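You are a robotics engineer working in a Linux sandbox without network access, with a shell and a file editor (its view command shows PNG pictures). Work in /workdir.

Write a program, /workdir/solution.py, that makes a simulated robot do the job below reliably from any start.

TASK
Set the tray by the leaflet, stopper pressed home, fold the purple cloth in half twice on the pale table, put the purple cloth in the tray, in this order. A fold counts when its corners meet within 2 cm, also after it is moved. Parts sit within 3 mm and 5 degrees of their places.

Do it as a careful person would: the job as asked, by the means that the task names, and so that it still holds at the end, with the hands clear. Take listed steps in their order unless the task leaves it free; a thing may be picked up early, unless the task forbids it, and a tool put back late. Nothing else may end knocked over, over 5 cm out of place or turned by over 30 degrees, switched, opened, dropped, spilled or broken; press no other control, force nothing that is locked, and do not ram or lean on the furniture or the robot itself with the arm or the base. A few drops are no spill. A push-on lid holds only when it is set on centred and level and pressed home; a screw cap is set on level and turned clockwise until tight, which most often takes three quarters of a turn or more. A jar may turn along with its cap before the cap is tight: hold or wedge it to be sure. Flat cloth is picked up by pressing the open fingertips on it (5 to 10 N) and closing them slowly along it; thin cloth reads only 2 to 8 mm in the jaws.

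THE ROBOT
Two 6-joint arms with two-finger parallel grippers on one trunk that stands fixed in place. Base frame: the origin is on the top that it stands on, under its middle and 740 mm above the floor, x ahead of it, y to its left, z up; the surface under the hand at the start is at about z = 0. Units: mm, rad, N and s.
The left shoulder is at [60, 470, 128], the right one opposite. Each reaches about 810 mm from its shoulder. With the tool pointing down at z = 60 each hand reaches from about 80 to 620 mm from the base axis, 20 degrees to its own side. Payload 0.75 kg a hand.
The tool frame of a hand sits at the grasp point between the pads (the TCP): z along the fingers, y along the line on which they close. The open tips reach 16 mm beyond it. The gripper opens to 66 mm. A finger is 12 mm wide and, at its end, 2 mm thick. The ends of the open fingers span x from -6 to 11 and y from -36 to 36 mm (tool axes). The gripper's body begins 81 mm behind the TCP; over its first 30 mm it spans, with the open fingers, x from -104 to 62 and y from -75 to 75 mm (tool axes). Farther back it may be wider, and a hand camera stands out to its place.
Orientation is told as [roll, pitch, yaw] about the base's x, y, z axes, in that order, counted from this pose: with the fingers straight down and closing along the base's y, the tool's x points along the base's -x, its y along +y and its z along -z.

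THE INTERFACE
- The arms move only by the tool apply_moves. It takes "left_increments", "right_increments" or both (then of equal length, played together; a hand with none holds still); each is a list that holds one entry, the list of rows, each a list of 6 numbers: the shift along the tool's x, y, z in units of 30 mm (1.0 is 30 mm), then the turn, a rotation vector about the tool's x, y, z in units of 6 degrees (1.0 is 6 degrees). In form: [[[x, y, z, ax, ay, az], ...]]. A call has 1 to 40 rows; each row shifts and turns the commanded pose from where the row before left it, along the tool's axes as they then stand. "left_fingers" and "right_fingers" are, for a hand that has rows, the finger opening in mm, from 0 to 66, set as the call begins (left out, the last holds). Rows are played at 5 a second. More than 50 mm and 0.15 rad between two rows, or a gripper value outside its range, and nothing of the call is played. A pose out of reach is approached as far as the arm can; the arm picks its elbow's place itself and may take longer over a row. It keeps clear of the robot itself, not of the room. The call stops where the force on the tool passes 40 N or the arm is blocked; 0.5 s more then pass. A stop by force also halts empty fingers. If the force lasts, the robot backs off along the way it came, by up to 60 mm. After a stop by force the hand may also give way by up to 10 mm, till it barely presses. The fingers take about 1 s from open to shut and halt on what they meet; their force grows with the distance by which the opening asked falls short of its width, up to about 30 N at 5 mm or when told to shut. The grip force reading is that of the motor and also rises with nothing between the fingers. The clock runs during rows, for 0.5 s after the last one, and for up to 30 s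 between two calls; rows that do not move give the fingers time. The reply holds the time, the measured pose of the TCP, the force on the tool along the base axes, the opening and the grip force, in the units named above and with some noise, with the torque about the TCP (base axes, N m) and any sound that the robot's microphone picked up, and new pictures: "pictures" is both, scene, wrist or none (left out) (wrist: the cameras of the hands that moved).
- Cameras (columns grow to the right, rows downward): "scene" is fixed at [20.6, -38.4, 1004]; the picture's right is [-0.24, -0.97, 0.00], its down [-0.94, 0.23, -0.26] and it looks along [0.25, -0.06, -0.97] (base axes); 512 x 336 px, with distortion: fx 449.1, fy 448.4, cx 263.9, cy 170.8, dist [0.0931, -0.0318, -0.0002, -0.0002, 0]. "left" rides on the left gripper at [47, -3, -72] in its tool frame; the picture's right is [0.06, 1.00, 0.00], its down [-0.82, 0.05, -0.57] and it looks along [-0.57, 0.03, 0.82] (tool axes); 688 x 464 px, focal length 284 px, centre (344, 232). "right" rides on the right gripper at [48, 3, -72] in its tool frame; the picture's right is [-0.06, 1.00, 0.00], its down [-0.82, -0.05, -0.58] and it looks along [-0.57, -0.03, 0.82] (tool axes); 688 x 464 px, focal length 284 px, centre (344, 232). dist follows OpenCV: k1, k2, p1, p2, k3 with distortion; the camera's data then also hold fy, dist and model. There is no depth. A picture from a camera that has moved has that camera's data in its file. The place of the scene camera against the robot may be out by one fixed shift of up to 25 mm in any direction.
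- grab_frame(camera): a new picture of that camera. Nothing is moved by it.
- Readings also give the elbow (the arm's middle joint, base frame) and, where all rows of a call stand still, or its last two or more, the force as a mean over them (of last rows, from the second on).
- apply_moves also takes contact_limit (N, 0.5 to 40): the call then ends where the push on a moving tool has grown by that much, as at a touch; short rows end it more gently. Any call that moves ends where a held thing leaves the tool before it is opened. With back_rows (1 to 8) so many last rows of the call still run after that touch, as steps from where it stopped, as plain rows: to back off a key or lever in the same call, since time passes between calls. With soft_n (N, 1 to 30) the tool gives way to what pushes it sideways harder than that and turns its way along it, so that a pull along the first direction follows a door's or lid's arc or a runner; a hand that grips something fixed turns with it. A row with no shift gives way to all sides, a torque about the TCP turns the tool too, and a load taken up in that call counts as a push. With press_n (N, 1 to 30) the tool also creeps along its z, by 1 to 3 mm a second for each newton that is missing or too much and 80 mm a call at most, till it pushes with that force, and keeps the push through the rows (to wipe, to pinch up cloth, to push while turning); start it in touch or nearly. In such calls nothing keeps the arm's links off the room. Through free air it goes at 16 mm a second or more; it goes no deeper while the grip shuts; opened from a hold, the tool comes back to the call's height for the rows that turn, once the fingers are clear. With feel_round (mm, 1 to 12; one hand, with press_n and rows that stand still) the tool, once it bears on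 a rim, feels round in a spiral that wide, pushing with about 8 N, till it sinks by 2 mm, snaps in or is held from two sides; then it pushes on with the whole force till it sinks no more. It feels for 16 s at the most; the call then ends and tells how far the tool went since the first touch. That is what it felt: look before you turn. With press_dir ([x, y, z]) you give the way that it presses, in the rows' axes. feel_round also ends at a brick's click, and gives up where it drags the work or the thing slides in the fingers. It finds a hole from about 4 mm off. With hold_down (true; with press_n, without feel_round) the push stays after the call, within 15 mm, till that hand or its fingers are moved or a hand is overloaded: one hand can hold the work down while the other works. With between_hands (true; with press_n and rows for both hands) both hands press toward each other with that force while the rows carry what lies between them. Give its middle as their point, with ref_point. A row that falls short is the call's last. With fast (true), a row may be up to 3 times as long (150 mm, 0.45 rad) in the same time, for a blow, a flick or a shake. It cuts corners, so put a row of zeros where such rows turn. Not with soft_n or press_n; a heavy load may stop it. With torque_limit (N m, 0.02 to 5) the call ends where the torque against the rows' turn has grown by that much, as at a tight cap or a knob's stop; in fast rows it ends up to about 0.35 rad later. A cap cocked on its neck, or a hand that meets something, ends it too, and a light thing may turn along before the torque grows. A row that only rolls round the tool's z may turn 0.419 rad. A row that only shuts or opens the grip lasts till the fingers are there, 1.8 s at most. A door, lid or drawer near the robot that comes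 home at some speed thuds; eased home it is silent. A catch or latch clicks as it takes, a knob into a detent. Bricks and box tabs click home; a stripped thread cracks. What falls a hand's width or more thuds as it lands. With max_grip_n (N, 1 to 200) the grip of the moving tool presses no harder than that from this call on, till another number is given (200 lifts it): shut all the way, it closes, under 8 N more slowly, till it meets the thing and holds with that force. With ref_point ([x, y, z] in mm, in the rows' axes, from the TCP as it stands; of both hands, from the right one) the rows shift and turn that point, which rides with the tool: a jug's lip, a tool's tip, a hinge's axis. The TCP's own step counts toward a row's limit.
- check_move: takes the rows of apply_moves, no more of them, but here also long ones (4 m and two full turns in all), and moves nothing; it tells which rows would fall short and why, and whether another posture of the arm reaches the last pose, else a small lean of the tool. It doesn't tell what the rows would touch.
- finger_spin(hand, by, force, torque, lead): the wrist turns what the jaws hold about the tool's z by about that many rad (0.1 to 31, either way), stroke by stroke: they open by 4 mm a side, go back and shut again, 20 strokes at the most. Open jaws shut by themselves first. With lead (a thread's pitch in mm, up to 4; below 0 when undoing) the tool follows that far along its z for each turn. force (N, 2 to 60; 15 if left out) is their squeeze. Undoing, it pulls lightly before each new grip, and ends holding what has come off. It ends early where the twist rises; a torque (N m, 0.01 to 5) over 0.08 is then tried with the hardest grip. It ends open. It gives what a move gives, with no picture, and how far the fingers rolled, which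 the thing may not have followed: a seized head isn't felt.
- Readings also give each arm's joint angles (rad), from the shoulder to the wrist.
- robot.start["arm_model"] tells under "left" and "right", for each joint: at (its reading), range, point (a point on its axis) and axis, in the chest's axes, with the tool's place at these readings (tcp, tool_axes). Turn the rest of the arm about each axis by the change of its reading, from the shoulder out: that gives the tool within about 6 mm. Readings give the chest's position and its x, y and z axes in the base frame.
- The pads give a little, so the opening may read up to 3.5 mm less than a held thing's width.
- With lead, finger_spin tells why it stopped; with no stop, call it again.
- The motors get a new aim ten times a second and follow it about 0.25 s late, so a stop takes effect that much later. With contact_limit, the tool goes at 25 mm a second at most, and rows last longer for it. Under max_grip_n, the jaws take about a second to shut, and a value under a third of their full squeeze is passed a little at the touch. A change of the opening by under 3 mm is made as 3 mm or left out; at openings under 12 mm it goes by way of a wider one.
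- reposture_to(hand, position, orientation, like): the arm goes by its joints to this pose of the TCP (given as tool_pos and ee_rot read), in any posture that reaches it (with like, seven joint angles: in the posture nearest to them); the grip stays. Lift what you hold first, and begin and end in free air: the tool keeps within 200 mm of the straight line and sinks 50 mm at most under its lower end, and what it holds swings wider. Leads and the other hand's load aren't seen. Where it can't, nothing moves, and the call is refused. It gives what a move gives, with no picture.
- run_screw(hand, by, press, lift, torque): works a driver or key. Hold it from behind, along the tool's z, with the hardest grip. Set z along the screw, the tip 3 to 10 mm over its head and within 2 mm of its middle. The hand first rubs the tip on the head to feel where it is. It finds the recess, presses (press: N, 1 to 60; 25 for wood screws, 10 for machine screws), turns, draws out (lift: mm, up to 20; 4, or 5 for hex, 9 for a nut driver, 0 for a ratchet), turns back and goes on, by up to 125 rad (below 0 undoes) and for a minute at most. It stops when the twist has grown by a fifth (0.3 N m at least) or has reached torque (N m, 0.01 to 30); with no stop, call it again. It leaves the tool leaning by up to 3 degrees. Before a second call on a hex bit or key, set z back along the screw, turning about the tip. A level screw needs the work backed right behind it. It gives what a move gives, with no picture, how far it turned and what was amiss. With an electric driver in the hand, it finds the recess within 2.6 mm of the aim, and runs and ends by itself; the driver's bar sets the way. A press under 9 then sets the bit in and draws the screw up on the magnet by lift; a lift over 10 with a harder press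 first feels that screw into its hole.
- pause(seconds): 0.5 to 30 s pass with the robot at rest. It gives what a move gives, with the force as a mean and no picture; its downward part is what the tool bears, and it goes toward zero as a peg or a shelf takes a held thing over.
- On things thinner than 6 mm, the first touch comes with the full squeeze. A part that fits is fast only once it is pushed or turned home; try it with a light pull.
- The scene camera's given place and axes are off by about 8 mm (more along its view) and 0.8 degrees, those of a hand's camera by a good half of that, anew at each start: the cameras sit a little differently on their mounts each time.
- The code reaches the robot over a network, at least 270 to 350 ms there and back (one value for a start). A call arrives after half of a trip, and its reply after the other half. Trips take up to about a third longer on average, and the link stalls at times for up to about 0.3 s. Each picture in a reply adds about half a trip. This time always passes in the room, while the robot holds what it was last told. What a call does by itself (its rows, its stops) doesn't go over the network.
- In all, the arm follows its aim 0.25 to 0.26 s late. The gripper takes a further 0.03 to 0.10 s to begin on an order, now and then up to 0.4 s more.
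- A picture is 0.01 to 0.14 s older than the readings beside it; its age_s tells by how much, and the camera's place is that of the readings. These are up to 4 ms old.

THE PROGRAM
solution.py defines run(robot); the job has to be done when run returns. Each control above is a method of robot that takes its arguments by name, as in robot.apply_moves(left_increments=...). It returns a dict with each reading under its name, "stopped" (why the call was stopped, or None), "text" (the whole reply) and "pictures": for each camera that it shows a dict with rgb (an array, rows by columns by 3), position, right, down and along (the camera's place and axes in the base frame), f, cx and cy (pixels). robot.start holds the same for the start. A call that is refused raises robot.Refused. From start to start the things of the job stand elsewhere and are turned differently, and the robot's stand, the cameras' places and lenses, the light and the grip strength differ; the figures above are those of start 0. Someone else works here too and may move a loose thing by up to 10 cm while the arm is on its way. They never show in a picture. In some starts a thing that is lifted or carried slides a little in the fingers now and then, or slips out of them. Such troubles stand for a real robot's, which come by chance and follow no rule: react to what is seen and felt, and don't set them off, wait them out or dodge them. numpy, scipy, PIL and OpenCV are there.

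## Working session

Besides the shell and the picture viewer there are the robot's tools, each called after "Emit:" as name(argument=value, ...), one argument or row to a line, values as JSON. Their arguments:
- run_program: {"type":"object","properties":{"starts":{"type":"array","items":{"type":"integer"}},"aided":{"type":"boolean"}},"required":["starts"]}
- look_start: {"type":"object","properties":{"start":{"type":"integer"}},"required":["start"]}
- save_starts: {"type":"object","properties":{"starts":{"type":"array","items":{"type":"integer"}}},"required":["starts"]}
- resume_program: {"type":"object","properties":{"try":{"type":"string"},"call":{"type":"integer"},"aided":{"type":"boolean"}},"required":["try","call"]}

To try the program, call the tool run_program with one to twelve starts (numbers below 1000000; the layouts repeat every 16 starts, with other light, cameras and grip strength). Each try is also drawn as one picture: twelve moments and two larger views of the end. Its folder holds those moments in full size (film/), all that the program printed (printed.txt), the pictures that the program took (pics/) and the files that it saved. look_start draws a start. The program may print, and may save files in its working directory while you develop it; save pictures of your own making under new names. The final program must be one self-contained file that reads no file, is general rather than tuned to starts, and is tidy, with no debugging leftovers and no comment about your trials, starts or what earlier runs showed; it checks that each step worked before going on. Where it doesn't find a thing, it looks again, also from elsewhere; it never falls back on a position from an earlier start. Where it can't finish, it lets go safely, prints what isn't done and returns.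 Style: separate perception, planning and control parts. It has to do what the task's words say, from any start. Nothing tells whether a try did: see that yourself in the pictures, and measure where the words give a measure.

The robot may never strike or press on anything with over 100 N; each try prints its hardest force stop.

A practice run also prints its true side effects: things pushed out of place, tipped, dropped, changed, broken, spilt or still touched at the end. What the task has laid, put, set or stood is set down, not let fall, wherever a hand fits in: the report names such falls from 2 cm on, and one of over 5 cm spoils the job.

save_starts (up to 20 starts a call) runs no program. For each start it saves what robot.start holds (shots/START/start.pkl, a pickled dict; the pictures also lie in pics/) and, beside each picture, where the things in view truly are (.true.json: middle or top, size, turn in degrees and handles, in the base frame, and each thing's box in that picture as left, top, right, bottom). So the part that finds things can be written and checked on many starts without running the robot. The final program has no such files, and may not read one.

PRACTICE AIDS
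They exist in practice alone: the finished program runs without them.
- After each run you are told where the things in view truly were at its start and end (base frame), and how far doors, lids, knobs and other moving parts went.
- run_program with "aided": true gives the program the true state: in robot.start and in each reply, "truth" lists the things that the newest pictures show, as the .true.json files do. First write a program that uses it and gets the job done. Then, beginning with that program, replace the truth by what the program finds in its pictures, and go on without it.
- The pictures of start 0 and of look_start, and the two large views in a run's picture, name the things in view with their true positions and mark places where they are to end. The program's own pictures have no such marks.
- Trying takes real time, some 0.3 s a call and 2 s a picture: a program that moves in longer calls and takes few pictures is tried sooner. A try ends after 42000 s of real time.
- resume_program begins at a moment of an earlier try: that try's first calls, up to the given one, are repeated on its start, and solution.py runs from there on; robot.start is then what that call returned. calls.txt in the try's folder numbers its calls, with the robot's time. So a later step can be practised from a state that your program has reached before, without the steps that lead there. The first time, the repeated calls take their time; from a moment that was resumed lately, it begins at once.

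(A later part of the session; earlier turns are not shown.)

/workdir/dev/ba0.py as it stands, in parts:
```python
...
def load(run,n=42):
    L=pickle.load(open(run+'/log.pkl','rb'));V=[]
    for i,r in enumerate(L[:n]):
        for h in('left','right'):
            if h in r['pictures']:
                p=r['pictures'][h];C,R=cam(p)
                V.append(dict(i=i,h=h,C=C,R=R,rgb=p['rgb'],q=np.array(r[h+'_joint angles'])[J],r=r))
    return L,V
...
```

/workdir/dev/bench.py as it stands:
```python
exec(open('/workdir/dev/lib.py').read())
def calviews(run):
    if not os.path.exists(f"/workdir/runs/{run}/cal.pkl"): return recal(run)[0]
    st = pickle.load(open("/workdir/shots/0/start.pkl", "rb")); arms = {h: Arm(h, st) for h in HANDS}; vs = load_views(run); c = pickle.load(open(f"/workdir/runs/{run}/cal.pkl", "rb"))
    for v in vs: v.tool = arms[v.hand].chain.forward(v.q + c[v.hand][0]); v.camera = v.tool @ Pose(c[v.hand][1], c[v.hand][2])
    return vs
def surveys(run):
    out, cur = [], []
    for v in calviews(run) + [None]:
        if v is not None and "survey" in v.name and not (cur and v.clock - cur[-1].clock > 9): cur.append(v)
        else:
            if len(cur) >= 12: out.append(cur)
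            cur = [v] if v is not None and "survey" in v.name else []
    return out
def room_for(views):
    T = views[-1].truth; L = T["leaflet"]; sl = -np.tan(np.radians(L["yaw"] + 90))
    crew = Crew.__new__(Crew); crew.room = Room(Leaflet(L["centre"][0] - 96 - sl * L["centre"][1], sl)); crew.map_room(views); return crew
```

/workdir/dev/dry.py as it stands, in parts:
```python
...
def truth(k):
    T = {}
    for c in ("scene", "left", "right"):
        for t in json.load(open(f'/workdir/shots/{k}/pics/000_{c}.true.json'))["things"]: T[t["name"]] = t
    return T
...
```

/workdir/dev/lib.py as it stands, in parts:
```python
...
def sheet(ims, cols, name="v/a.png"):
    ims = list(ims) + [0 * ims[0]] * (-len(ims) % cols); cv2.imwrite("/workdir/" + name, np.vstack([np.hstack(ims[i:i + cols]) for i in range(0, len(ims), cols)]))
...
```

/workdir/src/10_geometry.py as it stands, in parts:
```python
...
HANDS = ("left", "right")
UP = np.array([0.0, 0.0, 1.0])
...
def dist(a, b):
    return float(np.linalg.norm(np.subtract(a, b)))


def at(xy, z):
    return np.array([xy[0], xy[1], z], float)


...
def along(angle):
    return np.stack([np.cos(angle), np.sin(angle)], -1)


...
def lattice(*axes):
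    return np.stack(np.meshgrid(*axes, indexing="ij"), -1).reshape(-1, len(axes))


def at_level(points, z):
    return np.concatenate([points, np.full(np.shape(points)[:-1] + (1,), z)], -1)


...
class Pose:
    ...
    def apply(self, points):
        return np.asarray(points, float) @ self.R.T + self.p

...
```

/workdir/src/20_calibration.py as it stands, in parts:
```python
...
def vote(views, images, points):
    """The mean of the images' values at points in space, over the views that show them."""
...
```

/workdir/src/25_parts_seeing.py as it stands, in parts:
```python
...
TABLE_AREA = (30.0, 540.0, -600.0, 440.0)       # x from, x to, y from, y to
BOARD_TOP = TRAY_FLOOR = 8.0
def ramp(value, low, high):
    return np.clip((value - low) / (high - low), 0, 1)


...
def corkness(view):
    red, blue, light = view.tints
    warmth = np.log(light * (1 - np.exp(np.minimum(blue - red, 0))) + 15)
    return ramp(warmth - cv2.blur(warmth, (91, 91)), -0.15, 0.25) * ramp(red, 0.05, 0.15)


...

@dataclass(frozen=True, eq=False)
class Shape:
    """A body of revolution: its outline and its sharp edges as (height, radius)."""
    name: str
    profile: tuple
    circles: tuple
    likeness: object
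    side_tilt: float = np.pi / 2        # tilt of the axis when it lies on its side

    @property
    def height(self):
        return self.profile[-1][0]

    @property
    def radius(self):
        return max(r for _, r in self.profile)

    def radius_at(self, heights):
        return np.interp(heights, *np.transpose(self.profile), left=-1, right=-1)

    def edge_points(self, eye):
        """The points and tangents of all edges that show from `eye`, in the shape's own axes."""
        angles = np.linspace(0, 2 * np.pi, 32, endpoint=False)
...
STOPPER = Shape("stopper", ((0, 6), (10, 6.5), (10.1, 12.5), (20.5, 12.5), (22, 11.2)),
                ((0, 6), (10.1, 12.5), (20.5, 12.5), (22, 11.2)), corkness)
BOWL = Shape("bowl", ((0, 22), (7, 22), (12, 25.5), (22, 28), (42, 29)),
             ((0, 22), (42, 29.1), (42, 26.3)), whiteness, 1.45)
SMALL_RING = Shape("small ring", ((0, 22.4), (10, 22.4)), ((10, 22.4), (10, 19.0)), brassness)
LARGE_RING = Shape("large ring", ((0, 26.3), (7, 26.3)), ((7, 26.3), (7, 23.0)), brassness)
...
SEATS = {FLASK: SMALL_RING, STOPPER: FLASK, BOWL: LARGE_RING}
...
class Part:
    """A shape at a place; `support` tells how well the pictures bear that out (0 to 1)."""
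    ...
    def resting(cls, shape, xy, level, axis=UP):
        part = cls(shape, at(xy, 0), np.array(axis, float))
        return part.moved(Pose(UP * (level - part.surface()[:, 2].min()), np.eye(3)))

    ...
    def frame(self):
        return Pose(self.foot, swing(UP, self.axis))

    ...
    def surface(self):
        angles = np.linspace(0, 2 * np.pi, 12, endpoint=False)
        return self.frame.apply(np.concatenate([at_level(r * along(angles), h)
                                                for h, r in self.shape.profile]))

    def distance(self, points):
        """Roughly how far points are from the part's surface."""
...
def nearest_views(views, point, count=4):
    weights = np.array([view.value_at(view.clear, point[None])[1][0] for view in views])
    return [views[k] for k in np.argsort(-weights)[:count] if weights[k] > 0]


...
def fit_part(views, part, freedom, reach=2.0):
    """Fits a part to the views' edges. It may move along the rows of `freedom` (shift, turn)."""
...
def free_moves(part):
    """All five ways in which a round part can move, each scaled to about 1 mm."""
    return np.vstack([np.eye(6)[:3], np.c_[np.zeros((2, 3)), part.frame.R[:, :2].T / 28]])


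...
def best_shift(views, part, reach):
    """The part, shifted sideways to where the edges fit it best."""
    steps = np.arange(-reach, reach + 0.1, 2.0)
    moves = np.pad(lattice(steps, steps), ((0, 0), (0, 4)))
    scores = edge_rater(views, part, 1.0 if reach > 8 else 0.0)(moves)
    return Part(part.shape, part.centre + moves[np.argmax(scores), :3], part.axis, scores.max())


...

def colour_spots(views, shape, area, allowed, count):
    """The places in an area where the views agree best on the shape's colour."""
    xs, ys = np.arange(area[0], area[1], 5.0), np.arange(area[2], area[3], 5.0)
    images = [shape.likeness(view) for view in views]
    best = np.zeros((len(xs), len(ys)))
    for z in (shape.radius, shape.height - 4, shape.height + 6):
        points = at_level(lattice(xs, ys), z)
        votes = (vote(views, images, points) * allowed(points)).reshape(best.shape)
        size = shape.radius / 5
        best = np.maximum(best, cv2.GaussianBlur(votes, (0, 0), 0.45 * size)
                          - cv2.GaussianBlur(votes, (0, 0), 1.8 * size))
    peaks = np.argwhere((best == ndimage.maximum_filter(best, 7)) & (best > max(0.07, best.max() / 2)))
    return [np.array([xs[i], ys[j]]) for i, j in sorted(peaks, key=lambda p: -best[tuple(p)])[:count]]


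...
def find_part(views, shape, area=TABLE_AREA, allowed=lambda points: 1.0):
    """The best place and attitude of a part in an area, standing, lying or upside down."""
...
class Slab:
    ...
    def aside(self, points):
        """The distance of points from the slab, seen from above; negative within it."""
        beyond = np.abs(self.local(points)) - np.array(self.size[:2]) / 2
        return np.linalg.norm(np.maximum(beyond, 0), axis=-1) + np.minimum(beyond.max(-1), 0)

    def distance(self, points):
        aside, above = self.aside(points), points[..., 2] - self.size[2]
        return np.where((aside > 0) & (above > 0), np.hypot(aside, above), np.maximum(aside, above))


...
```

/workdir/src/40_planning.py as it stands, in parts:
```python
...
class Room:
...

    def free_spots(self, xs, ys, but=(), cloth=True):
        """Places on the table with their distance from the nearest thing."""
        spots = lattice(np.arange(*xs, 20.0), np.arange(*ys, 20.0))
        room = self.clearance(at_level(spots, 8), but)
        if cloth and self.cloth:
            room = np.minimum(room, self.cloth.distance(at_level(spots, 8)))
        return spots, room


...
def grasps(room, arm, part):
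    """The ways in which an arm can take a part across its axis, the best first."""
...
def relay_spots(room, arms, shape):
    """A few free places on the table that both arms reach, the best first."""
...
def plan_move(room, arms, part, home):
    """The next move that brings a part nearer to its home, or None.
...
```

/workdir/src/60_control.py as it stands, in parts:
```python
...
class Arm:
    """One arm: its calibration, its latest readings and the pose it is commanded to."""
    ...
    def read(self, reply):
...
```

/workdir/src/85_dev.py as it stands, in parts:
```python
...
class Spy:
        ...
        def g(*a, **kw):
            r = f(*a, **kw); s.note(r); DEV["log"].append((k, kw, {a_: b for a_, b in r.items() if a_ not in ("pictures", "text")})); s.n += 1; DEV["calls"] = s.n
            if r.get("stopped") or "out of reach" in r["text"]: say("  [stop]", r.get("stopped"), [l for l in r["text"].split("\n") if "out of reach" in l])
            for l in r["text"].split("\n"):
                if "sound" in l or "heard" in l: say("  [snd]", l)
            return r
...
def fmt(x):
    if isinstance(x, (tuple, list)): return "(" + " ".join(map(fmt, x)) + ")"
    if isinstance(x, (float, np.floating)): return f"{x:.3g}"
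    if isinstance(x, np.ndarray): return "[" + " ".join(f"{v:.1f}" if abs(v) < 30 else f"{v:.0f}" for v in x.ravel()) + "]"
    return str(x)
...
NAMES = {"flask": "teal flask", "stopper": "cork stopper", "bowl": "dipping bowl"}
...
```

View /workdir/v/a.png

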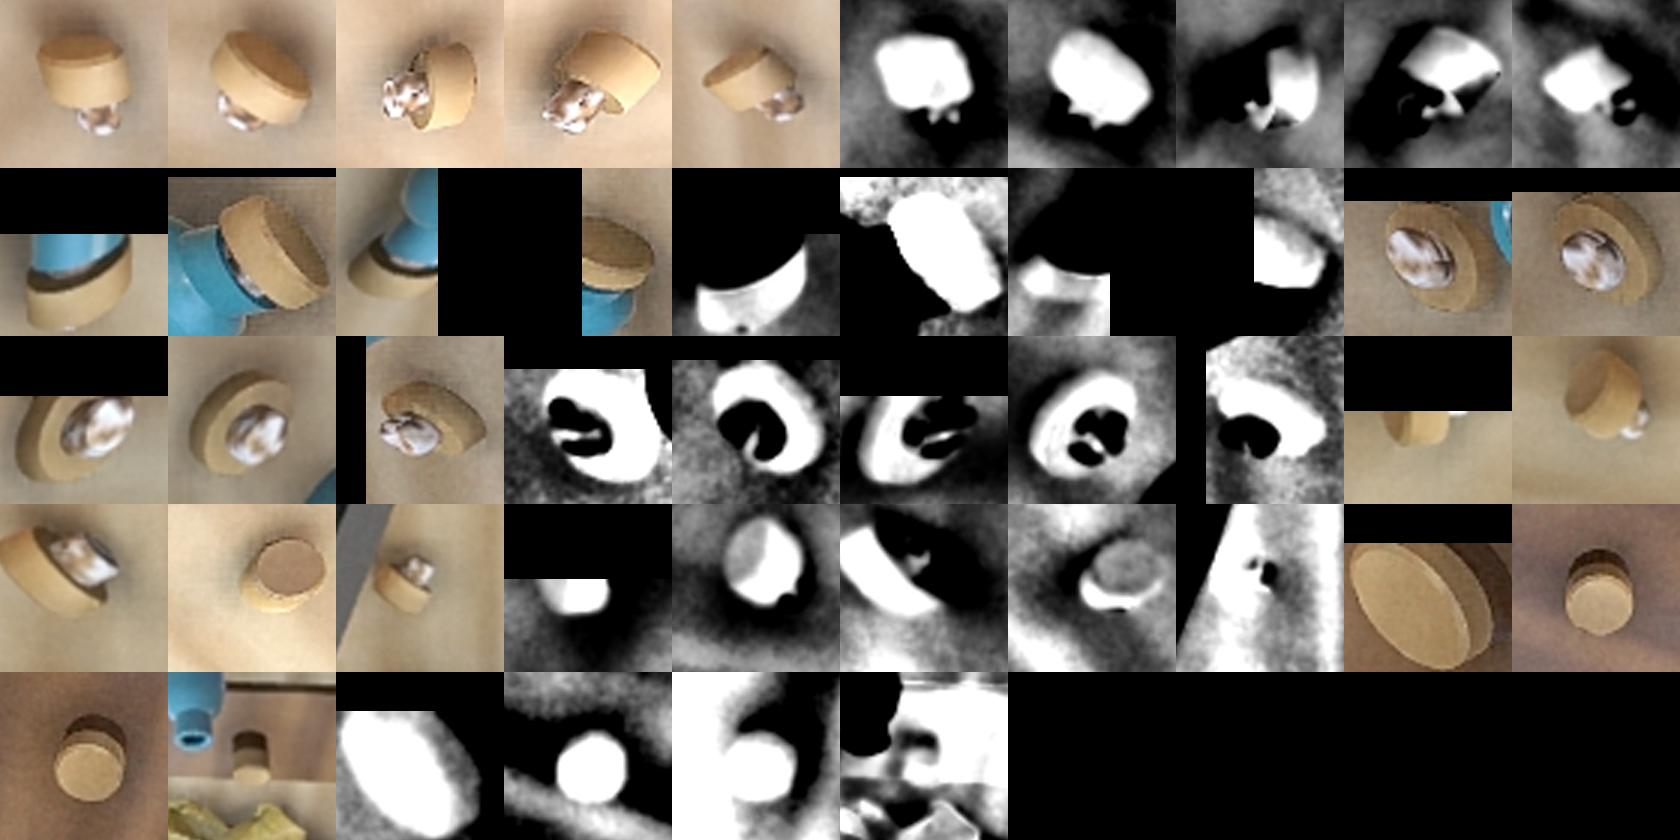

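```bash
cd /workdir && cat > /tmp/a.py <<'E'
exec(open('/workdir/dev/bench.py').read())
from multiprocessing import Pool
def job(a):
    run,tags=a; out=[]
    for vs in surveys(run):
        if vs[0].name[:4] not in tags: continue
        crew=room_for(vs); room=crew.room
        allowed=lambda p:(room.leaflet.distance(p) > 5) & (np.hypot(*p.T[:2]) > 58)
        t=vs[-1].truth['cork stopper']; c=np.array(t['centre'],float)
        sp=colour_spots(vs,STOPPER,TABLE_AREA,allowed,30)
        r=[i for i,s in enumerate(sp) if dist(s,c[:2])<18]
        p=find_part(vs,STOPPER,(c[0]-30,c[0]+30,c[1]-30,c[1]+30))
        out.append(f"{run} {vs[0].name[:4]} n={len(sp)} rank {r} tilt {t['tilt']} local: {p and (fmt(p.centre-c), round(np.degrees(p.tilt)), round(p.support,2))} {[tuple(map(int,s)) for s in sp[:5]]}")
    return out
with Pool(4) as P:
    for o in P.map(job,[("030_start10",("d001","d174","d205","d221")),("030_start4",("d001","d024","d058","d191","d218")),("030_start7",("d001","d185","d265")),("030_start0",("d001",)),("030_start2",("d001",)),("030_start12",("d001",))]): print("\n".join(o))
E
nproc; python3 /tmp/a.py
```

```text
2
030_start10 d001 n=30 rank [1] tilt 0 local: ('[6.2 -3.3 2.9]', 1, np.float64(0.72)) [(355, -250), (330, 245), (265, -280), (65, 175), (75, 35)]
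030_start10 d174 n=30 rank [] tilt 90 local: ('[0.6 0.5 -5.0]', 15, np.float64(0.56)) [(355, -250), (285, 35), (315, 220), (360, 255), (365, 230)]
030_start10 d205 n=30 rank [7] tilt 90 local: ('[4.4 -0.7 0.6]', 89, np.float64(0.59)) [(355, -250), (30, 190), (315, 220), (265, -280), (300, 365)]
030_start10 d221 n=30 rank [5] tilt 90 local: ('[-0.2 1.5 -5.9]', 15, np.float64(0.57)) [(355, -250), (315, 220), (290, 40), (300, 355), (360, 255)]
030_start4 d001 n=30 rank [4] tilt 0 local: ('[5.5 -1.0 0.4]', 1, np.float64(0.71)) [(275, 65), (185, -15), (255, 320), (105, 165), (270, 190)]
030_start4 d024 n=30 rank [8] tilt 0 local: ('[6.4 -1.6 0.2]', 6, np.float64(0.73)) [(105, 165), (275, 70), (55, -285), (255, 320), (190, -30)]
030_start4 d058 n=30 rank [0] tilt 0 local: ('[6.0 -0.7 2.1]', 3, np.float64(0.71)) [(270, 190), (185, -15), (380, -475), (315, -280), (75, -20)]
030_start4 d191 n=30 rank [] tilt 180 local: ('[-21.1 43 -1.4]', 89, np.float64(0.25)) [(105, 165), (55, -280), (255, 320), (110, 15), (185, -30)]
030_start4 d218 n=30 rank [] tilt 180 local: ('[5.1 -0.0 -9.2]', 12, np.float64(0.54)) [(185, -30), (75, -20), (270, 85), (190, 45), (255, 225)]
030_start7 d001 n=30 rank [2] tilt 0 local: ('[-6.7 5.7 -1.6]', 2, np.float64(0.71)) [(65, -360), (485, 130), (275, 290), (175, -530), (30, 200)]
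030_start7 d185 n=30 rank [18] tilt 57 local: ('[-4.8 -0.6 -5.4]', 9, np.float64(0.53)) [(485, 130), (300, -215), (205, -240), (95, 25), (90, -80)]
030_start7 d265 n=30 rank [2] tilt 57 local: ('[-2.2 2.5 -3.2]', 59, np.float64(0.59)) [(485, 130), (300, -215), (180, 85), (315, 55), (75, 5)]
030_start0 d001 n=30 rank [1] tilt 0 local: ('[0.3 -1.4 -0.1]', 1, np.float64(0.7)) [(30, 185), (315, 230), (80, 100), (250, -395), (295, 360)]
030_start2 d001 n=30 rank [0] tilt 0 local: ('[1.6 -0.1 0.4]', 2, np.float64(0.69)) [(320, 245), (345, -245), (245, 220), (295, 365), (395, -470)]
030_start12 d001 n=30 rank [0] tilt 0 local: ('[-2.9 -5.3 0.8]', 2, np.float64(0.7)) [(315, 180), (340, -295), (250, 145), (245, -320), (435, -510)]
```

```bash
cd /workdir && sed -n 75,84p src/20_calibration.py && python3 - <<'E'
p='src/25_parts_seeing.py'; s=open(p).read()
a=s.index("def colour_spots"); b=s.index("@dataclass\nclass Slab")
s=s[:a]+'''def colour_spots(views, shape, room, count):
    """The places where the views agree best on a patch of the shape's colour and size."""
    xs, ys = np.arange(*TABLE_AREA[:2], 5.0), np.arange(*TABLE_AREA[2:], 5.0)
    images = [shape.likeness(view) for view in views]
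    best = np.zeros((len(xs), len(ys)))
    around = (shape.radius / 5 + shape.height / 10) * along(np.linspace(0, 2 * np.pi, 12, endpoint=False))
    for z in (0.6 * shape.radius, shape.height - 4, shape.height + 6):
        points = at_level(lattice(xs, ys), z)
        votes = cv2.GaussianBlur(vote(views, images, points).reshape(best.shape), (0, 0), shape.radius / 15)
        surround = np.sort([ndimage.shift(votes, step, order=1, mode="nearest") for step in around], 0)
        best = np.maximum(best, (votes - surround[-3]) * room.may_hold(points).reshape(best.shape))
    peaks = np.argwhere((best == ndimage.maximum_filter(best, 7)) & (best > max(0.05, best.max() / 3)))
    return [np.array([xs[i], ys[j]]) for i, j in sorted(peaks, key=lambda p: -best[tuple(p)])[:count]]


def colour_match(views, part):
    heights = np.linspace(0.5, 0.85, 12) * part.shape.height
    inside = np.c_[0.6 * part.shape.radius_at(heights)[:, None] * along(2.4 * np.arange(12)), heights]
    return float(vote(views, [part.shape.likeness(view) for view in views], part.frame.apply(inside)).mean())


def find_part(views, shape, room):
    """The best place and attitude of a part on the table: standing, lying or upside down."""
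    def merit(part):
        return part.support * (1.1 if part.tilt < 0.4 else 1)

    axes = [UP, -UP] + [at(np.sin(tilt) * along(angle), np.cos(tilt)) for tilt in shape.side_tilts
                        for angle in np.linspace(0, 2 * np.pi, 20, endpoint=False)]
    found = []
    for spot in colour_spots(views, shape, room, 6):
        near, level = nearest_views(views, at(spot, shape.radius)), room.level(spot)
        guesses = [best_shift(near, Part.resting(shape, spot, level + rise, axis), 10 + shape.height / 6)
                   for axis, rise in [(UP, 4), (UP, 9 - 1.5 * level)] + [(axis, 1) for axis in axes]]
        upright = max(guesses[:3], key=merit)
        for guess in [upright] + sorted(guesses[3:], key=merit)[-3:]:
            part = fit_part(near, guess, free_moves(guess), 3.0)
            part.support *= (ramp(colour_match(near, part), 0.0, 0.4)
                             * ramp(part.surface()[:, 2].min(), -9, -3))
            found.append(part)
        if max(part.support for part in found) > 0.66:
            break
    return max(found, key=merit, default=None)


'''+s[b:]
s=s.replace("    side_tilt: float = np.pi / 2        # tilt of the axis when it lies on its side","    side_tilts: tuple = (np.pi / 2,)    # tilts of the axis when it lies on its side")
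s=s.replace("(22, 11.2)), corkness)","(22, 11.2)), corkness, (np.pi / 2, 1.0))").replace("whiteness, 1.45)","whiteness, (1.45,))")
open(p,'w').write(s)
p='src/40_planning.py'; s=open(p).read()
s=s.replace('''    def free_spots(''','''    def may_hold(self, points):
        """Whether a part can be at these points."""
        return ((self.leaflet.distance(points) > 5) & (np.hypot(*points.T[:2]) > 58)
                & (self.shirt.distance(points) > -1))

    def level(self, xy):
        """The height of the surface that a part at xy rests on."""
        return max(BOARD_TOP * (self.board.aside(xy) < 0), TRAY_FLOOR * (self.tray.aside(xy) < 0))

    def free_spots(''')
open(p,'w').write(s)
E
cat > dev/b1.py <<'E'
exec(open('/workdir/dev/bench.py').read())
from multiprocessing import Pool
def job(a):
    run,tags=a; out=[]
    for vs in surveys(run):
        if vs[0].name[:4] not in tags: continue
        room=room_for(vs).room; o=f"{run} {vs[0].name[:4]}"
        for sh in SEATS:
            t=vs[-1].truth[NAMES[sh.name]]; c=np.array(t['centre'],float)
            if c[2]>70: continue
            r=[i for i,s in enumerate(colour_spots(vs,sh,room,30)) if dist(s,c[:2])<sh.radius+8][:1]
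            t0=time.time(); p=find_part(vs,sh,room)
            o+=f" | {sh.name[0]} r{r} "+(f"e{dist(p.centre,c):.0f} t{np.degrees(p.tilt):.0f}/{t['tilt']:.0f} s{p.support:.2f} {time.time()-t0:.0f}s" if p else "None")
        out.append(o)
    return out
with Pool(2) as P:
    for o in P.map(job,[("030_start10",("d001","d174","d205","d221")),("030_start4",("d001","d024","d058","d191","d218")),("030_start7",("d001","d185","d265"))]+[(r,("d001",)) for r in ("030_start0","030_start2","030_start12","027_start1","027_start5","027_start15","029_start3")],1): print("\n".join(o))
E
python3 dev/b1.py
```

```text
def vote(views, images, points):
    """The mean of the images' values at points in space, over the views that show them."""
    total = weights = np.zeros(points.shape[:-1])
    for view, image in zip(views, images):
        value, weight = view.value_at(image, points)
        total, weights = total + value * weight, weights + weight
    return total / (weights + 0.05)


def climb(score, start, steps, rounds=5):
030_start10 d001 | f r[0] e7 t1/0 s0.77 1s | s r[4] e8 t2/0 s0.72 6s | b r[0] e6 t1/0 s0.66 1s
030_start10 d174 | f r[0] e6 t92/91 s0.75 1s | s r[8] e268 t44/90 s0.31 6s | b r[5] e6 t0/0 s0.63 6s
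030_start10 d205 | f r[0] e3 t3/0 s0.79 1s | s r[3] e5 t89/90 s0.59 7s | b r[0] e5 t1/0 s0.65 7s
030_start10 d221 | f r[0] e4 t3/0 s0.76 1s | s r[6] e259 t79/90 s0.38 7s | b r[5] e6 t0/0 s0.66 6s
030_start4 d001 | f r[0] e6 t0/0 s0.76 1s | s r[3] e5 t5/0 s0.71 6s | b r[0] e6 t15/15 s0.70 1s
030_start4 d024 | f r[0] e6 t82/82 s0.78 1s | s r[1] e7 t5/0 s0.73 2s | b r[0] e6 t15/15 s0.71 1s
030_start4 d058 | f r[0] e5 t3/0 s0.71 1s | s r[0] e7 t3/0 s0.70 1s | b r[] e400 t93/15 s0.47 7s
030_start4 d191 | f r[0] e7 t0/0 s0.71 1s | s r[] e249 t104/180 s0.43 6s | b r[0] e6 t16/14 s0.70 1s
030_start4 d218 | f r[0] e5 t2/0 s0.72 1s | s r[] e484 t20/180 s0.56 6s | b r[] e399 t93/14 s0.46 7s
030_start7 d001 | f r[0] e10 t3/0 s0.44 5s | s r[0] e9 t2/0 s0.71 2s | b r[0] e8 t1/0 s0.73 1s
030_start7 d185 | f r[0] e4 t92/92 s0.67 1s | s r[8] e534 t28/57 s0.56 9s | b r[0] e405 t32/0 s0.42 5s
030_start7 d265 | f r[0] e14 t0/0 s0.76 1s | s r[3] e4 t56/57 s0.59 6s | b r[1] e1 t2/0 s0.61 5s
030_start0 d001 | f r[0] e3 t1/0 s0.69 2s | s r[1] e1 t1/0 s0.70 2s | b r[0] e2 t12/12 s0.75 1s
030_start2 d001 | f r[0] e2 t0/0 s0.75 1s | s r[0] e2 t1/0 s0.69 2s | b r[0] e1 t1/0 s0.73 1s
030_start12 d001 | f r[0] e7 t1/0 s0.75 1s | s r[0] e6 t6/0 s0.69 1s | b r[0] e4 t0/0 s0.76 1s
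027_start1 d001 | f r[0] e2 t1/0 s0.68 2s | s r[0] e2 t1/0 s0.71 1s | b r[0] e3 t2/0 s0.41 7s
027_start5 d001 | f r[0] e3 t90/90 s0.74 1s | s r[0] e2 t3/0 s0.71 1s | b r[2] e4 t0/0 s0.66 3s
027_start15 d001 | f r[0] e3 t91/91 s0.59 4s | s r[0] e3 t0/0 s0.75 2s | b r[0] e2 t1/0 s0.73 1s
029_start3 d001 | f r[0] e5 t1/0 s0.78 1s | s r[8] e747 t26/0 s0.54 9s | b r[0] e4 t1/0 s0.71 1s
```

```bash
cd /workdir && cat > /tmp/a.py <<'E'
exec(open('/workdir/dev/bench.py').read())
ims=[]
for run,tag in (("030_start10","d221"),("030_start4","d218"),("030_start7","d185"),("029_start3","d001")):
    vs=[s for s in surveys(run) if s[0].name[:4]==tag][0]; c=np.array(vs[-1].truth['cork stopper']['centre'],float); room=room_for(vs).room
    xs, ys = np.arange(*TABLE_AREA[:2], 2.5), np.arange(*TABLE_AREA[2:], 2.5); P=at_level(lattice(xs,ys),8 if c[2]<18 else 28)
    rgb=np.stack([vote(vs,[v.rgb[...,k].astype(np.float32) for v in vs],P) for k in (2,1,0)],-1).reshape(len(xs),len(ys),3).astype(np.uint8)
    m=(255*vote(vs,[corkness(v) for v in vs],P)).reshape(len(xs),len(ys)).astype(np.uint8); m=np.dstack([m]*3)
    for im in (rgb,m):
        im=cv2.resize(im[::-1,::-1],None,fx=2,fy=2); px=lambda s:(int((TABLE_AREA[3]-s[1])/1.25),int((TABLE_AREA[1]-s[0])/1.25))
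        for i,s in enumerate(colour_spots(vs,STOPPER,room,8)): cv2.putText(im,str(i),px(s),0,.5,(0,0,255),1)
        cv2.circle(im,px(c),16,(0,255,0),1); ims.append(im)
sheet(ims,2)
E
python3 /tmp/a.py
```

```text
(no output)
```

View /workdir/v/a.png

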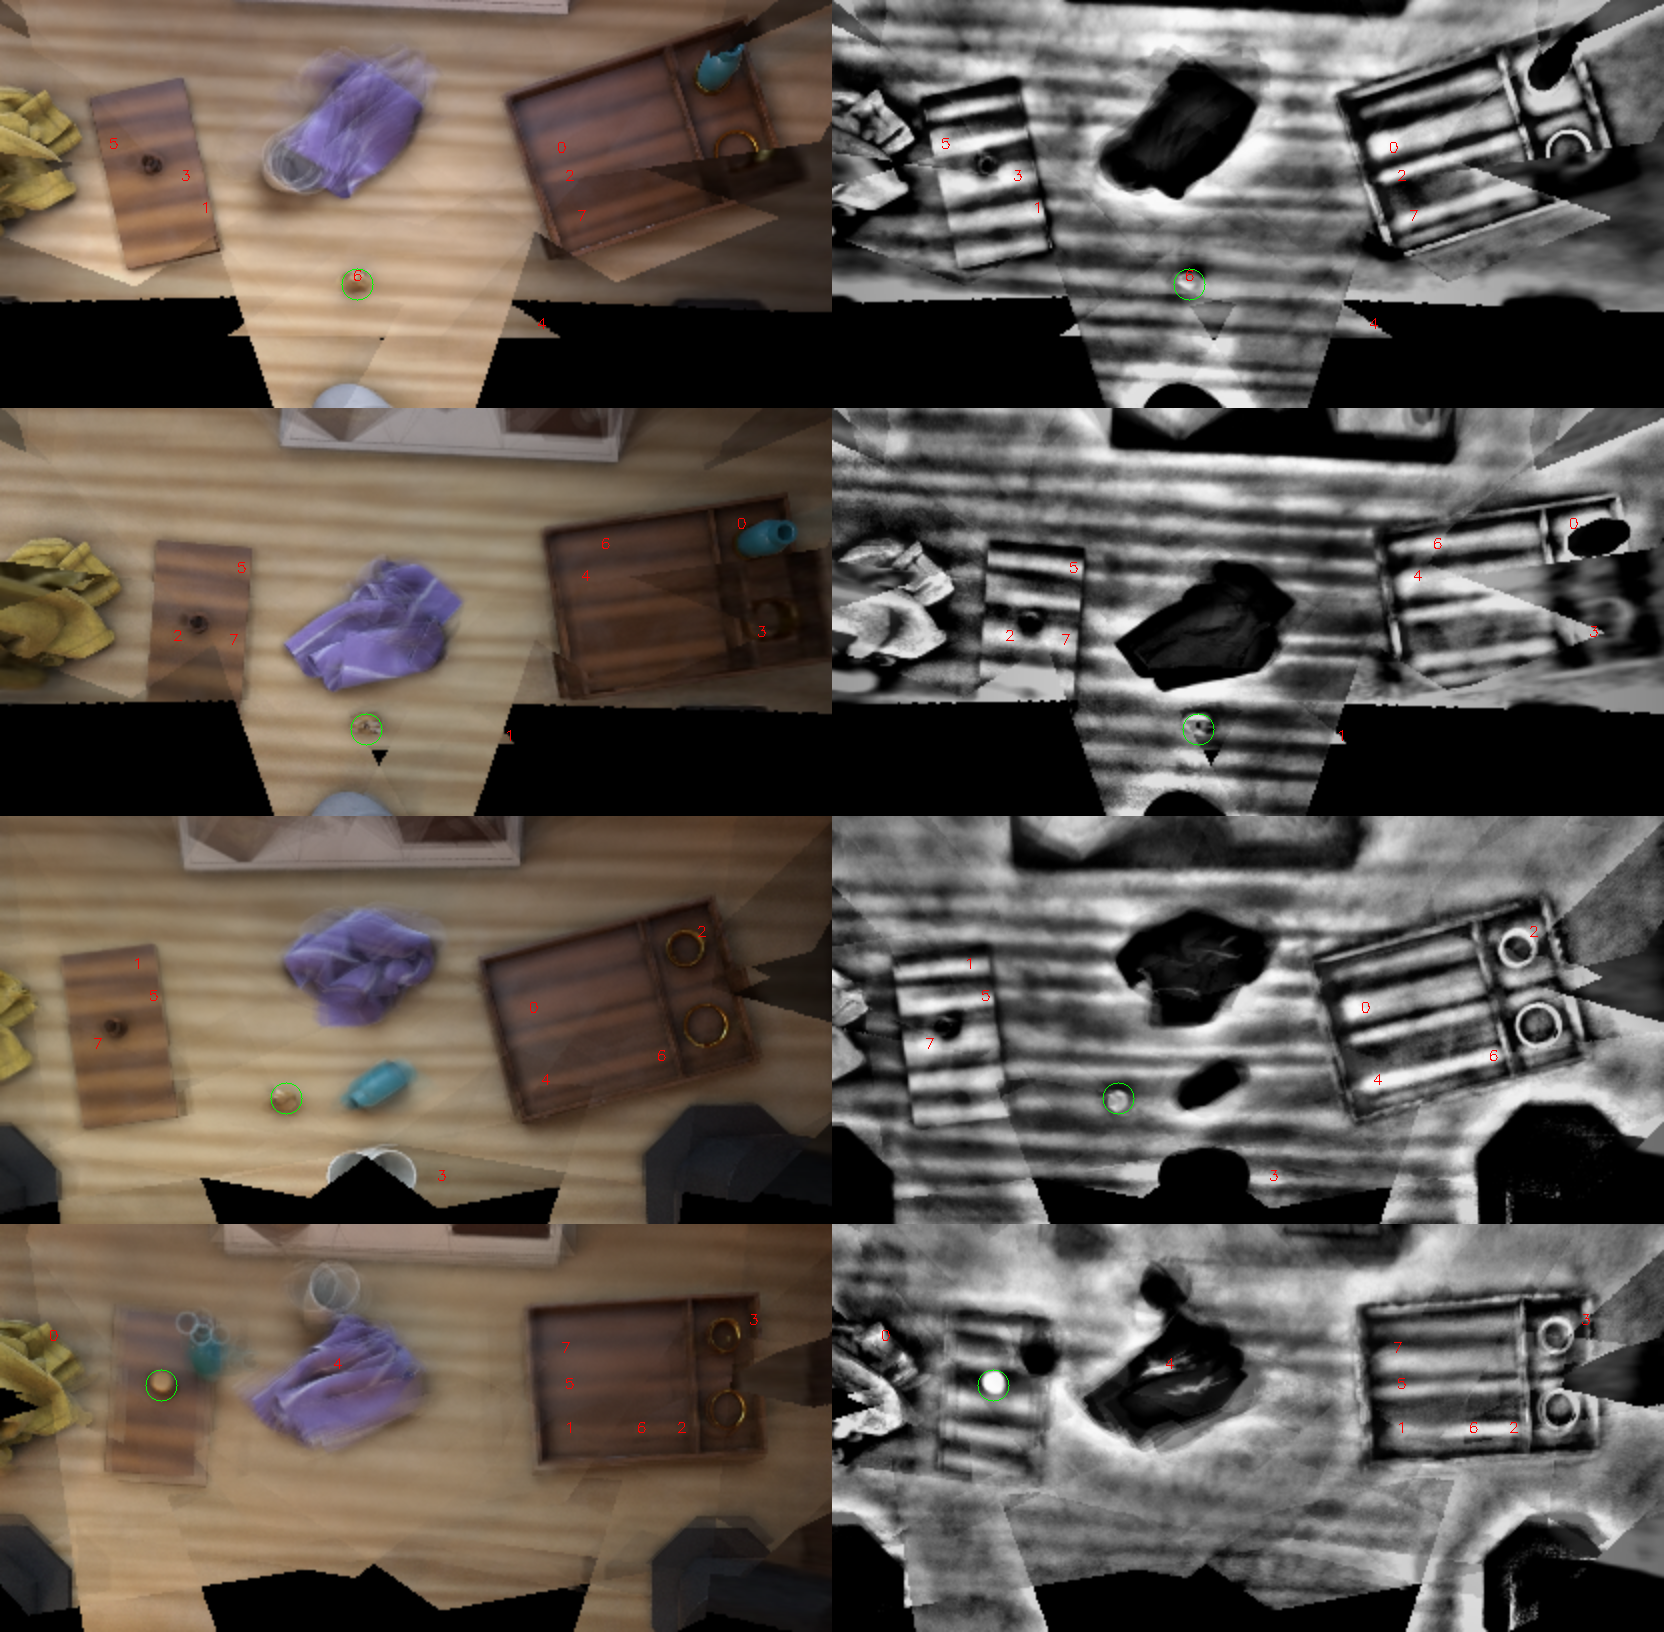

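```bash
cd /workdir && cat > /tmp/a.py <<'E'
exec(open('/workdir/dev/bench.py').read())
def L1(v):
    red, blue, light = v.tints; w = np.log(light * (1 - np.exp(np.minimum(blue - red, 0))) + 15)
    return ramp(w - cv2.blur(w, (91, 91)), -0.3, 0.7) * ramp(red, 0.05, 0.15)
def L2(v):
    red, blue, light = v.tints; w = np.log(light * (1 - np.exp(np.minimum(blue - red, 0))) + 15) - 1.5*np.clip(blue,-0.7,0)
    return ramp(w - cv2.blur(w, (91, 91)), -0.2, 0.7) * ramp(red, 0.05, 0.15)
def spots(vs,f,room,k,rad,sig):
    xs, ys = np.arange(*TABLE_AREA[:2], 5.0), np.arange(*TABLE_AREA[2:], 5.0); images=[f(v) for v in vs]; best=np.zeros((len(xs),len(ys)))
    around=rad/5*along(np.linspace(0,2*np.pi,12,endpoint=False))
    for z in (7.5,18,28):
        P=at_level(lattice(xs,ys),z); V=cv2.GaussianBlur(vote(vs,images,P).reshape(best.shape),(0,0),sig)
        S=np.sort([ndimage.shift(V,s,order=1,mode="nearest") for s in around],0)
        best=np.maximum(best,(V-S[k])*room.may_hold(P).reshape(best.shape))
    pk=np.argwhere((best==ndimage.maximum_filter(best,7))&(best>0.01))
    return [np.array([xs[i],ys[j]]) for i,j in sorted(pk,key=lambda p:-best[tuple(p)])[:40]]
D=[]
for run,tags in [("030_start10",("d001","d174","d205","d221")),("030_start4",("d001","d024","d191","d218")),("030_start7",("d185","d265")),("029_start3",("d001",)),("030_start0",("d001",))]:
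    for vs in surveys(run):
        if vs[0].name[:4] in tags: D.append((vs,room_for(vs).room,np.array(vs[-1].truth['cork stopper']['centre'][:2],float)))
for f in (corkness,L1,L2):
    for k,rad,sig in ((-1,22,.8),(-1,28,1.1),(-2,22,.8)):
        print(f.__name__,k,rad,[([i for i,s in enumerate(spots(vs,f,room,k,rad,sig)) if dist(s,c)<20]+[99])[0] for vs,room,c in D])
E
python3 /tmp/a.py
```

```text
corkness -1 22 [0, 2, 0, 0, 0, 0, 16, 99, 0, 0, 1, 0]
corkness -1 28 [6, 8, 0, 0, 1, 1, 32, 99, 0, 0, 2, 0]
corkness -2 22 [1, 6, 0, 1, 0, 1, 37, 99, 0, 0, 2, 0]
L1 -1 22 [0, 0, 0, 0, 3, 0, 18, 99, 2, 2, 0, 0]
L1 -1 28 [1, 1, 0, 0, 7, 2, 21, 99, 1, 2, 0, 0]
L1 -2 22 [0, 1, 0, 0, 12, 0, 17, 99, 7, 2, 0, 1]
L2 -1 22 [0, 0, 0, 0, 1, 0, 14, 9, 0, 0, 0, 0]
L2 -1 28 [0, 0, 0, 0, 5, 0, 12, 99, 0, 0, 0, 0]
L2 -2 22 [0, 0, 0, 0, 1, 0, 10, 18, 0, 0, 0, 0]
```

```bash
cd /workdir && python3 - <<'E'
p='src/25_parts_seeing.py'; s=open(p).read()
s=s.replace('''    warmth = np.log(light * (1 - np.exp(np.minimum(blue - red, 0))) + 15)
    return ramp(warmth - cv2.blur(warmth, (91, 91)), -0.15, 0.25) * ramp(red, 0.05, 0.15)''','''    warmth = np.log(light * (1 - np.exp(np.minimum(blue - red, 0))) + 15) - 1.5 * np.clip(blue, -0.7, 0)
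    return ramp(warmth - cv2.blur(warmth, (91, 91)), -0.2, 0.7) * ramp(red, 0.05, 0.15)''')
s=s.replace('''        votes = cv2.GaussianBlur(vote(views, images, points).reshape(best.shape), (0, 0), shape.radius / 15)
        surround = np.sort([ndimage.shift(votes, step, order=1, mode="nearest") for step in around], 0)
        best = np.maximum(best, (votes - surround[-3]) * room.may_hold(points).reshape(best.shape))
''','''        votes = vote(views, images, points).reshape(best.shape)
        filled = ndimage.grey_closing(votes, 3)
        filled, votes = (cv2.GaussianBlur(image, (0, 0), shape.radius / 15) for image in (filled, votes))
        surround = np.max([ndimage.shift(votes, step, order=1, mode="nearest") for step in around], 0)
        best = np.maximum(best, (filled - surround) * room.may_hold(points).reshape(best.shape))
''').replace("best > max(0.05, best.max() / 3)","best > 0.02").replace("(shape.radius / 5 + shape.height / 10)","(shape.radius / 5 + shape.height / 11)")
open(p,'w').write(s)
E
python3 dev/b1.py
```

```text
030_start10 d001 | f r[0] e7 t1/0 s0.77 2s | s r[0] e8 t2/0 s0.71 2s | b r[0] e6 t1/0 s0.61 6s
030_start10 d174 | f r[0] e6 t91/91 s0.74 1s | s r[0] e4 t9/90 s0.55 5s | b r[0] e6 t0/0 s0.63 7s
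030_start10 d205 | f r[0] e3 t3/0 s0.78 1s | s r[0] e404 t10/90 s0.55 8s | b r[0] e5 t1/0 s0.63 5s
030_start10 d221 | f r[0] e4 t3/0 s0.76 1s | s r[0] e5 t11/90 s0.56 5s | b r[0] e6 t0/0 s0.65 6s
030_start4 d001 | f r[0] e6 t1/0 s0.76 2s | s r[1] e5 t4/0 s0.71 2s | b r[0] e6 t15/15 s0.70 1s
030_start4 d024 | f r[0] e6 t81/82 s0.78 1s | s r[0] e7 t5/0 s0.73 1s | b r[0] e6 t15/15 s0.71 1s
030_start4 d058 | f r[1] e6 t3/0 s0.71 1s | s r[0] e6 t2/0 s0.71 1s | b r[] e400 t93/15 s0.47 6s
030_start4 d191 | f r[0] e7 t0/0 s0.71 1s | s r[0] e6 t177/180 s0.65 6s | b r[0] e6 t16/14 s0.70 1s
030_start4 d218 | f r[0] e5 t2/0 s0.72 1s | s r[4] e6 t177/180 s0.61 5s | b r[] e399 t93/14 s0.46 7s
030_start7 d001 | f r[0] e10 t3/0 s0.44 7s | s r[0] e9 t2/0 s0.71 2s | b r[0] e8 t1/0 s0.73 1s
030_start7 d185 | f r[0] e4 t92/92 s0.67 1s | s r[0] e4 t59/57 s0.60 8s | b r[0] e1 t1/0 s0.63 6s
030_start7 d265 | f r[0] e14 t0/0 s0.76 1s | s r[0] e342 t53/57 s0.60 6s | b r[1] e2 t2/0 s0.61 5s
030_start0 d001 | f r[0] e3 t1/0 s0.69 1s | s r[0] e1 t2/0 s0.70 2s | b r[0] e2 t12/12 s0.75 1s
030_start2 d001 | f r[0] e2 t0/0 s0.77 2s | s r[0] e2 t1/0 s0.69 2s | b r[0] e1 t1/0 s0.71 1s
030_start12 d001 | f r[0] e7 t1/0 s0.75 1s | s r[0] e6 t2/0 s0.70 2s | b r[0] e4 t0/0 s0.76 1s
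027_start1 d001 | f r[0] e3 t0/0 s0.70 2s | s r[0] e2 t1/0 s0.71 1s | b r[0] e3 t3/0 s0.41 6s
027_start5 d001 | f r[0] e3 t90/90 s0.74 1s | s r[0] e2 t3/0 s0.71 1s | b r[1] e4 t0/0 s0.66 7s
027_start15 d001 | f r[0] e3 t91/91 s0.59 6s | s r[0] e3 t0/0 s0.75 2s | b r[0] e2 t0/0 s0.73 1s
029_start3 d001 | f r[0] e5 t1/0 s0.79 2s | s r[0] e5 t2/0 s0.72 1s | b r[0] e4 t1/0 s0.71 1s
```

```bash
cd /workdir && python3 - <<'E'
p='src/25_parts_seeing.py'; s=open(p).read()
s=s.replace('''    """The places where the views agree best on a patch of the shape's colour and size."""''','''    """The places where the views agree best on a patch of the shape's colour, and how well."""''')
s=s.replace('''    return [np.array([xs[i], ys[j]]) for i, j in sorted(peaks, key=lambda p: -best[tuple(p)])[:count]]
''','''    return [(np.array([xs[i], ys[j]]), best[i, j] / best.max())
            for i, j in sorted(peaks, key=lambda p: -best[tuple(p)])[:count]]
''')
a=s.index("def find_part"); b=s.index("@dataclass\nclass Slab")
s=s[:a]+'''def fit_any_way(views, shape, spot, level):
    """The best fit of a part near a spot: standing, lying or upside down."""
    def merit(part):
        return part.support * (1.05 if part.tilt < 0.4 else 1)

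    axes = [UP, -UP] + [at(np.sin(tilt) * along(angle), np.cos(tilt)) for tilt in shape.side_tilts
                        for angle in np.linspace(0, 2 * np.pi, 20, endpoint=False)]
    guesses = [best_shift(views, Part.resting(shape, spot, level + rise, axis), 10 + shape.height / 6)
               for axis, rise in [(UP, 4), (UP, 9 - 1.5 * level)] + [(axis, 1) for axis in axes]]
    fits = [fit_part(views, guess, free_moves(guess), 3.0)
            for guess in [max(guesses[:3], key=merit)] + sorted(guesses[3:], key=merit)[-4:]]
    for part in fits:
        part.support *= ramp(colour_match(views, part), 0.0, 0.4) * ramp(part.lowest, -12, -3)
    return max(fits, key=merit)


def find_part(views, shape, room, ghosts=()):
    """The likeliest part of a shape on the table, or None. `ghosts` are places found empty."""
    best, best_merit = None, 0.0
    for spot, strength in colour_spots(views, shape, room, 6):
        weight = 0.7 + 0.3 * strength
        if best_merit > 0.72 * weight:
            break
        part = fit_any_way(nearest_views(views, at(spot, shape.radius)), shape, spot, room.level(spot))
        if part.support * weight > best_merit and all(dist(part.centre, ghost) > 25 for ghost in ghosts):
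            best, best_merit = part, part.support * weight
    return best


'''+s[b:]
s=s.replace('''    @property
    def tilt(self):''','''    @property
    def lowest(self):
        return self.surface()[:, 2].min()

    @property
    def tilt(self):''').replace("UP * (level - part.surface()[:, 2].min())","UP * (level - part.lowest)")
open(p,'w').write(s)
p='dev/b1.py'; s=open(p).read()
s=s.replace("for i,s in enumerate(colour","for i,(s,_) in enumerate(colour")
open(p,'w').write(s)
E
python3 dev/b1.py | cut -d'|' -f1,3,4
cat > /tmp/a.py <<'E'
exec(open('/workdir/dev/bench.py').read())
vs=surveys("030_start4")[0]; room=room_for(vs).room; st = pickle.load(open("/workdir/shots/0/start.pkl", "rb")); arms = {h: Arm(h, st) for h in HANDS}
for h,c in pickle.load(open("/workdir/runs/030_start4/cal.pkl","rb")).items(): arms[h].offsets=c[0]
p=find_part(vs,BOWL,room); print(p, room.board, room.tray); room.parts[BOWL]=p
for h in HANDS: g=grasps(room,arms[h],p); print(h,len(g),[round(x.merit,1) for x in g[:5]])
print(relay_spots(room,arms,BOWL))
print(plan_move(room,arms,p,Part.resting(BOWL,room.parts[LARGE_RING].foot,8)))
E
python3 /tmp/a.py
```

```text
030_start10 d001 | s r[0] e8 t2/0 s0.71 2s | b r[0] e6 t1/0 s0.61 3s
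030_start10 d174 | s r[0] e5 t87/90 s0.60 5s | b r[0] e6 t0/0 s0.63 3s
030_start10 d205 | s r[0] e5 t89/90 s0.59 8s | b r[0] e5 t1/0 s0.63 3s
030_start10 d221 | s r[0] e5 t87/90 s0.61 6s | b r[0] e6 t0/0 s0.65 2s
030_start4 d001 | s r[1] e5 t4/0 s0.71 2s | b r[0] e6 t15/15 s0.70 1s
030_start4 d024 | s r[0] e7 t5/0 s0.73 1s | b r[0] e6 t15/15 s0.71 1s
030_start4 d058 | s r[0] e6 t2/0 s0.71 1s | b r[] e400 t93/15 s0.47 6s
030_start4 d191 | s r[0] e6 t177/180 s0.65 6s | b r[0] e6 t16/14 s0.70 1s
030_start4 d218 | s r[4] e6 t177/180 s0.61 5s | b r[] e399 t93/14 s0.46 7s
030_start7 d001 | s r[0] e9 t2/0 s0.71 2s | b r[0] e8 t1/0 s0.73 1s
030_start7 d185 | s r[0] e4 t59/57 s0.60 8s | b r[0] e1 t1/0 s0.63 2s
030_start7 d265 | s r[0] e4 t59/57 s0.58 6s | b r[1] e2 t2/0 s0.61 1s
030_start0 d001 | s r[0] e1 t2/0 s0.70 2s | b r[0] e2 t12/12 s0.75 1s
030_start2 d001 | s r[0] e2 t1/0 s0.69 2s | b r[0] e1 t1/0 s0.71 1s
030_start12 d001 | s r[0] e6 t2/0 s0.70 2s | b r[0] e4 t0/0 s0.76 1s
027_start1 d001 | s r[0] e2 t1/0 s0.71 1s | b r[0] e3 t3/0 s0.41 6s
027_start5 d001 | s r[0] e2 t3/0 s0.71 2s | b r[1] e4 t0/0 s0.66 2s
027_start15 d001 | s r[0] e3 t0/0 s0.75 2s | b r[0] e2 t0/0 s0.73 1s
029_start3 d001 | s r[0] e5 t2/0 s0.72 1s | b r[0] e4 t1/0 s0.71 1s
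Part(shape=Shape(name='bowl', profile=((0, 22), (7, 22), (12, 25.5), (22, 28), (42, 29)), circles=((0, 22), (42, 29.1), (42, 26.3)), likeness=<function whiteness at 0x7f7a89302980>, side_tilts=(1.45,)), centre=array([132.8, 195.4,  25.1]), axis=array([-0.3,  0. ,  1. ]), support=np.float64(0.6998651225928623)) Slab(size=(120, 220, 8), centre=array([260. , 191.8]), yaw=np.float64(-1.657182748581223), support=0.6011465787887573) Slab(size=(300, 210, 22), centre=array([ 292. , -384.9]), yaw=np.float64(-1.4368631975285133), support=0.753426194190979)
left 220 [np.float64(-0.2), np.float64(-0.2), np.float64(-0.2), np.float64(-0.2), np.float64(-0.2)]
right 11 [np.float64(-0.8), np.float64(-0.9), np.float64(-1.1), np.float64(-1.1), np.float64(-1.8)]
[array([130., -40.]), array([130.,  40.]), array([ 130., -100.])]
Move(hand='right', grasp=Grasp(pose=Pose(p=array([128.7, 190.9,  45.2]), R=array([[-0.3,  0.9,  0.1],
       [ 0.9,  0.3,  0.4],
       [ 0.3,  0.2, -0.9]])), width=57.5, merit=np.float64(-1.10511527782103), in_cloth=np.False_), target=Part(shape=Shape(name='bowl', profile=((0, 22), (7, 22), (12, 25.5), (22, 28), (42, 29)), circles=((0, 22), (42, 29.1), (42, 26.3)), likeness=<function whiteness at 0x7f7a89302980>, side_tilts=(1.45,)), centre=array([ 265.5, -508.8,   29. ]), axis=array([0., 0., 1.]), support=0.0), merit=np.float64(-2.120670854297822))
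```

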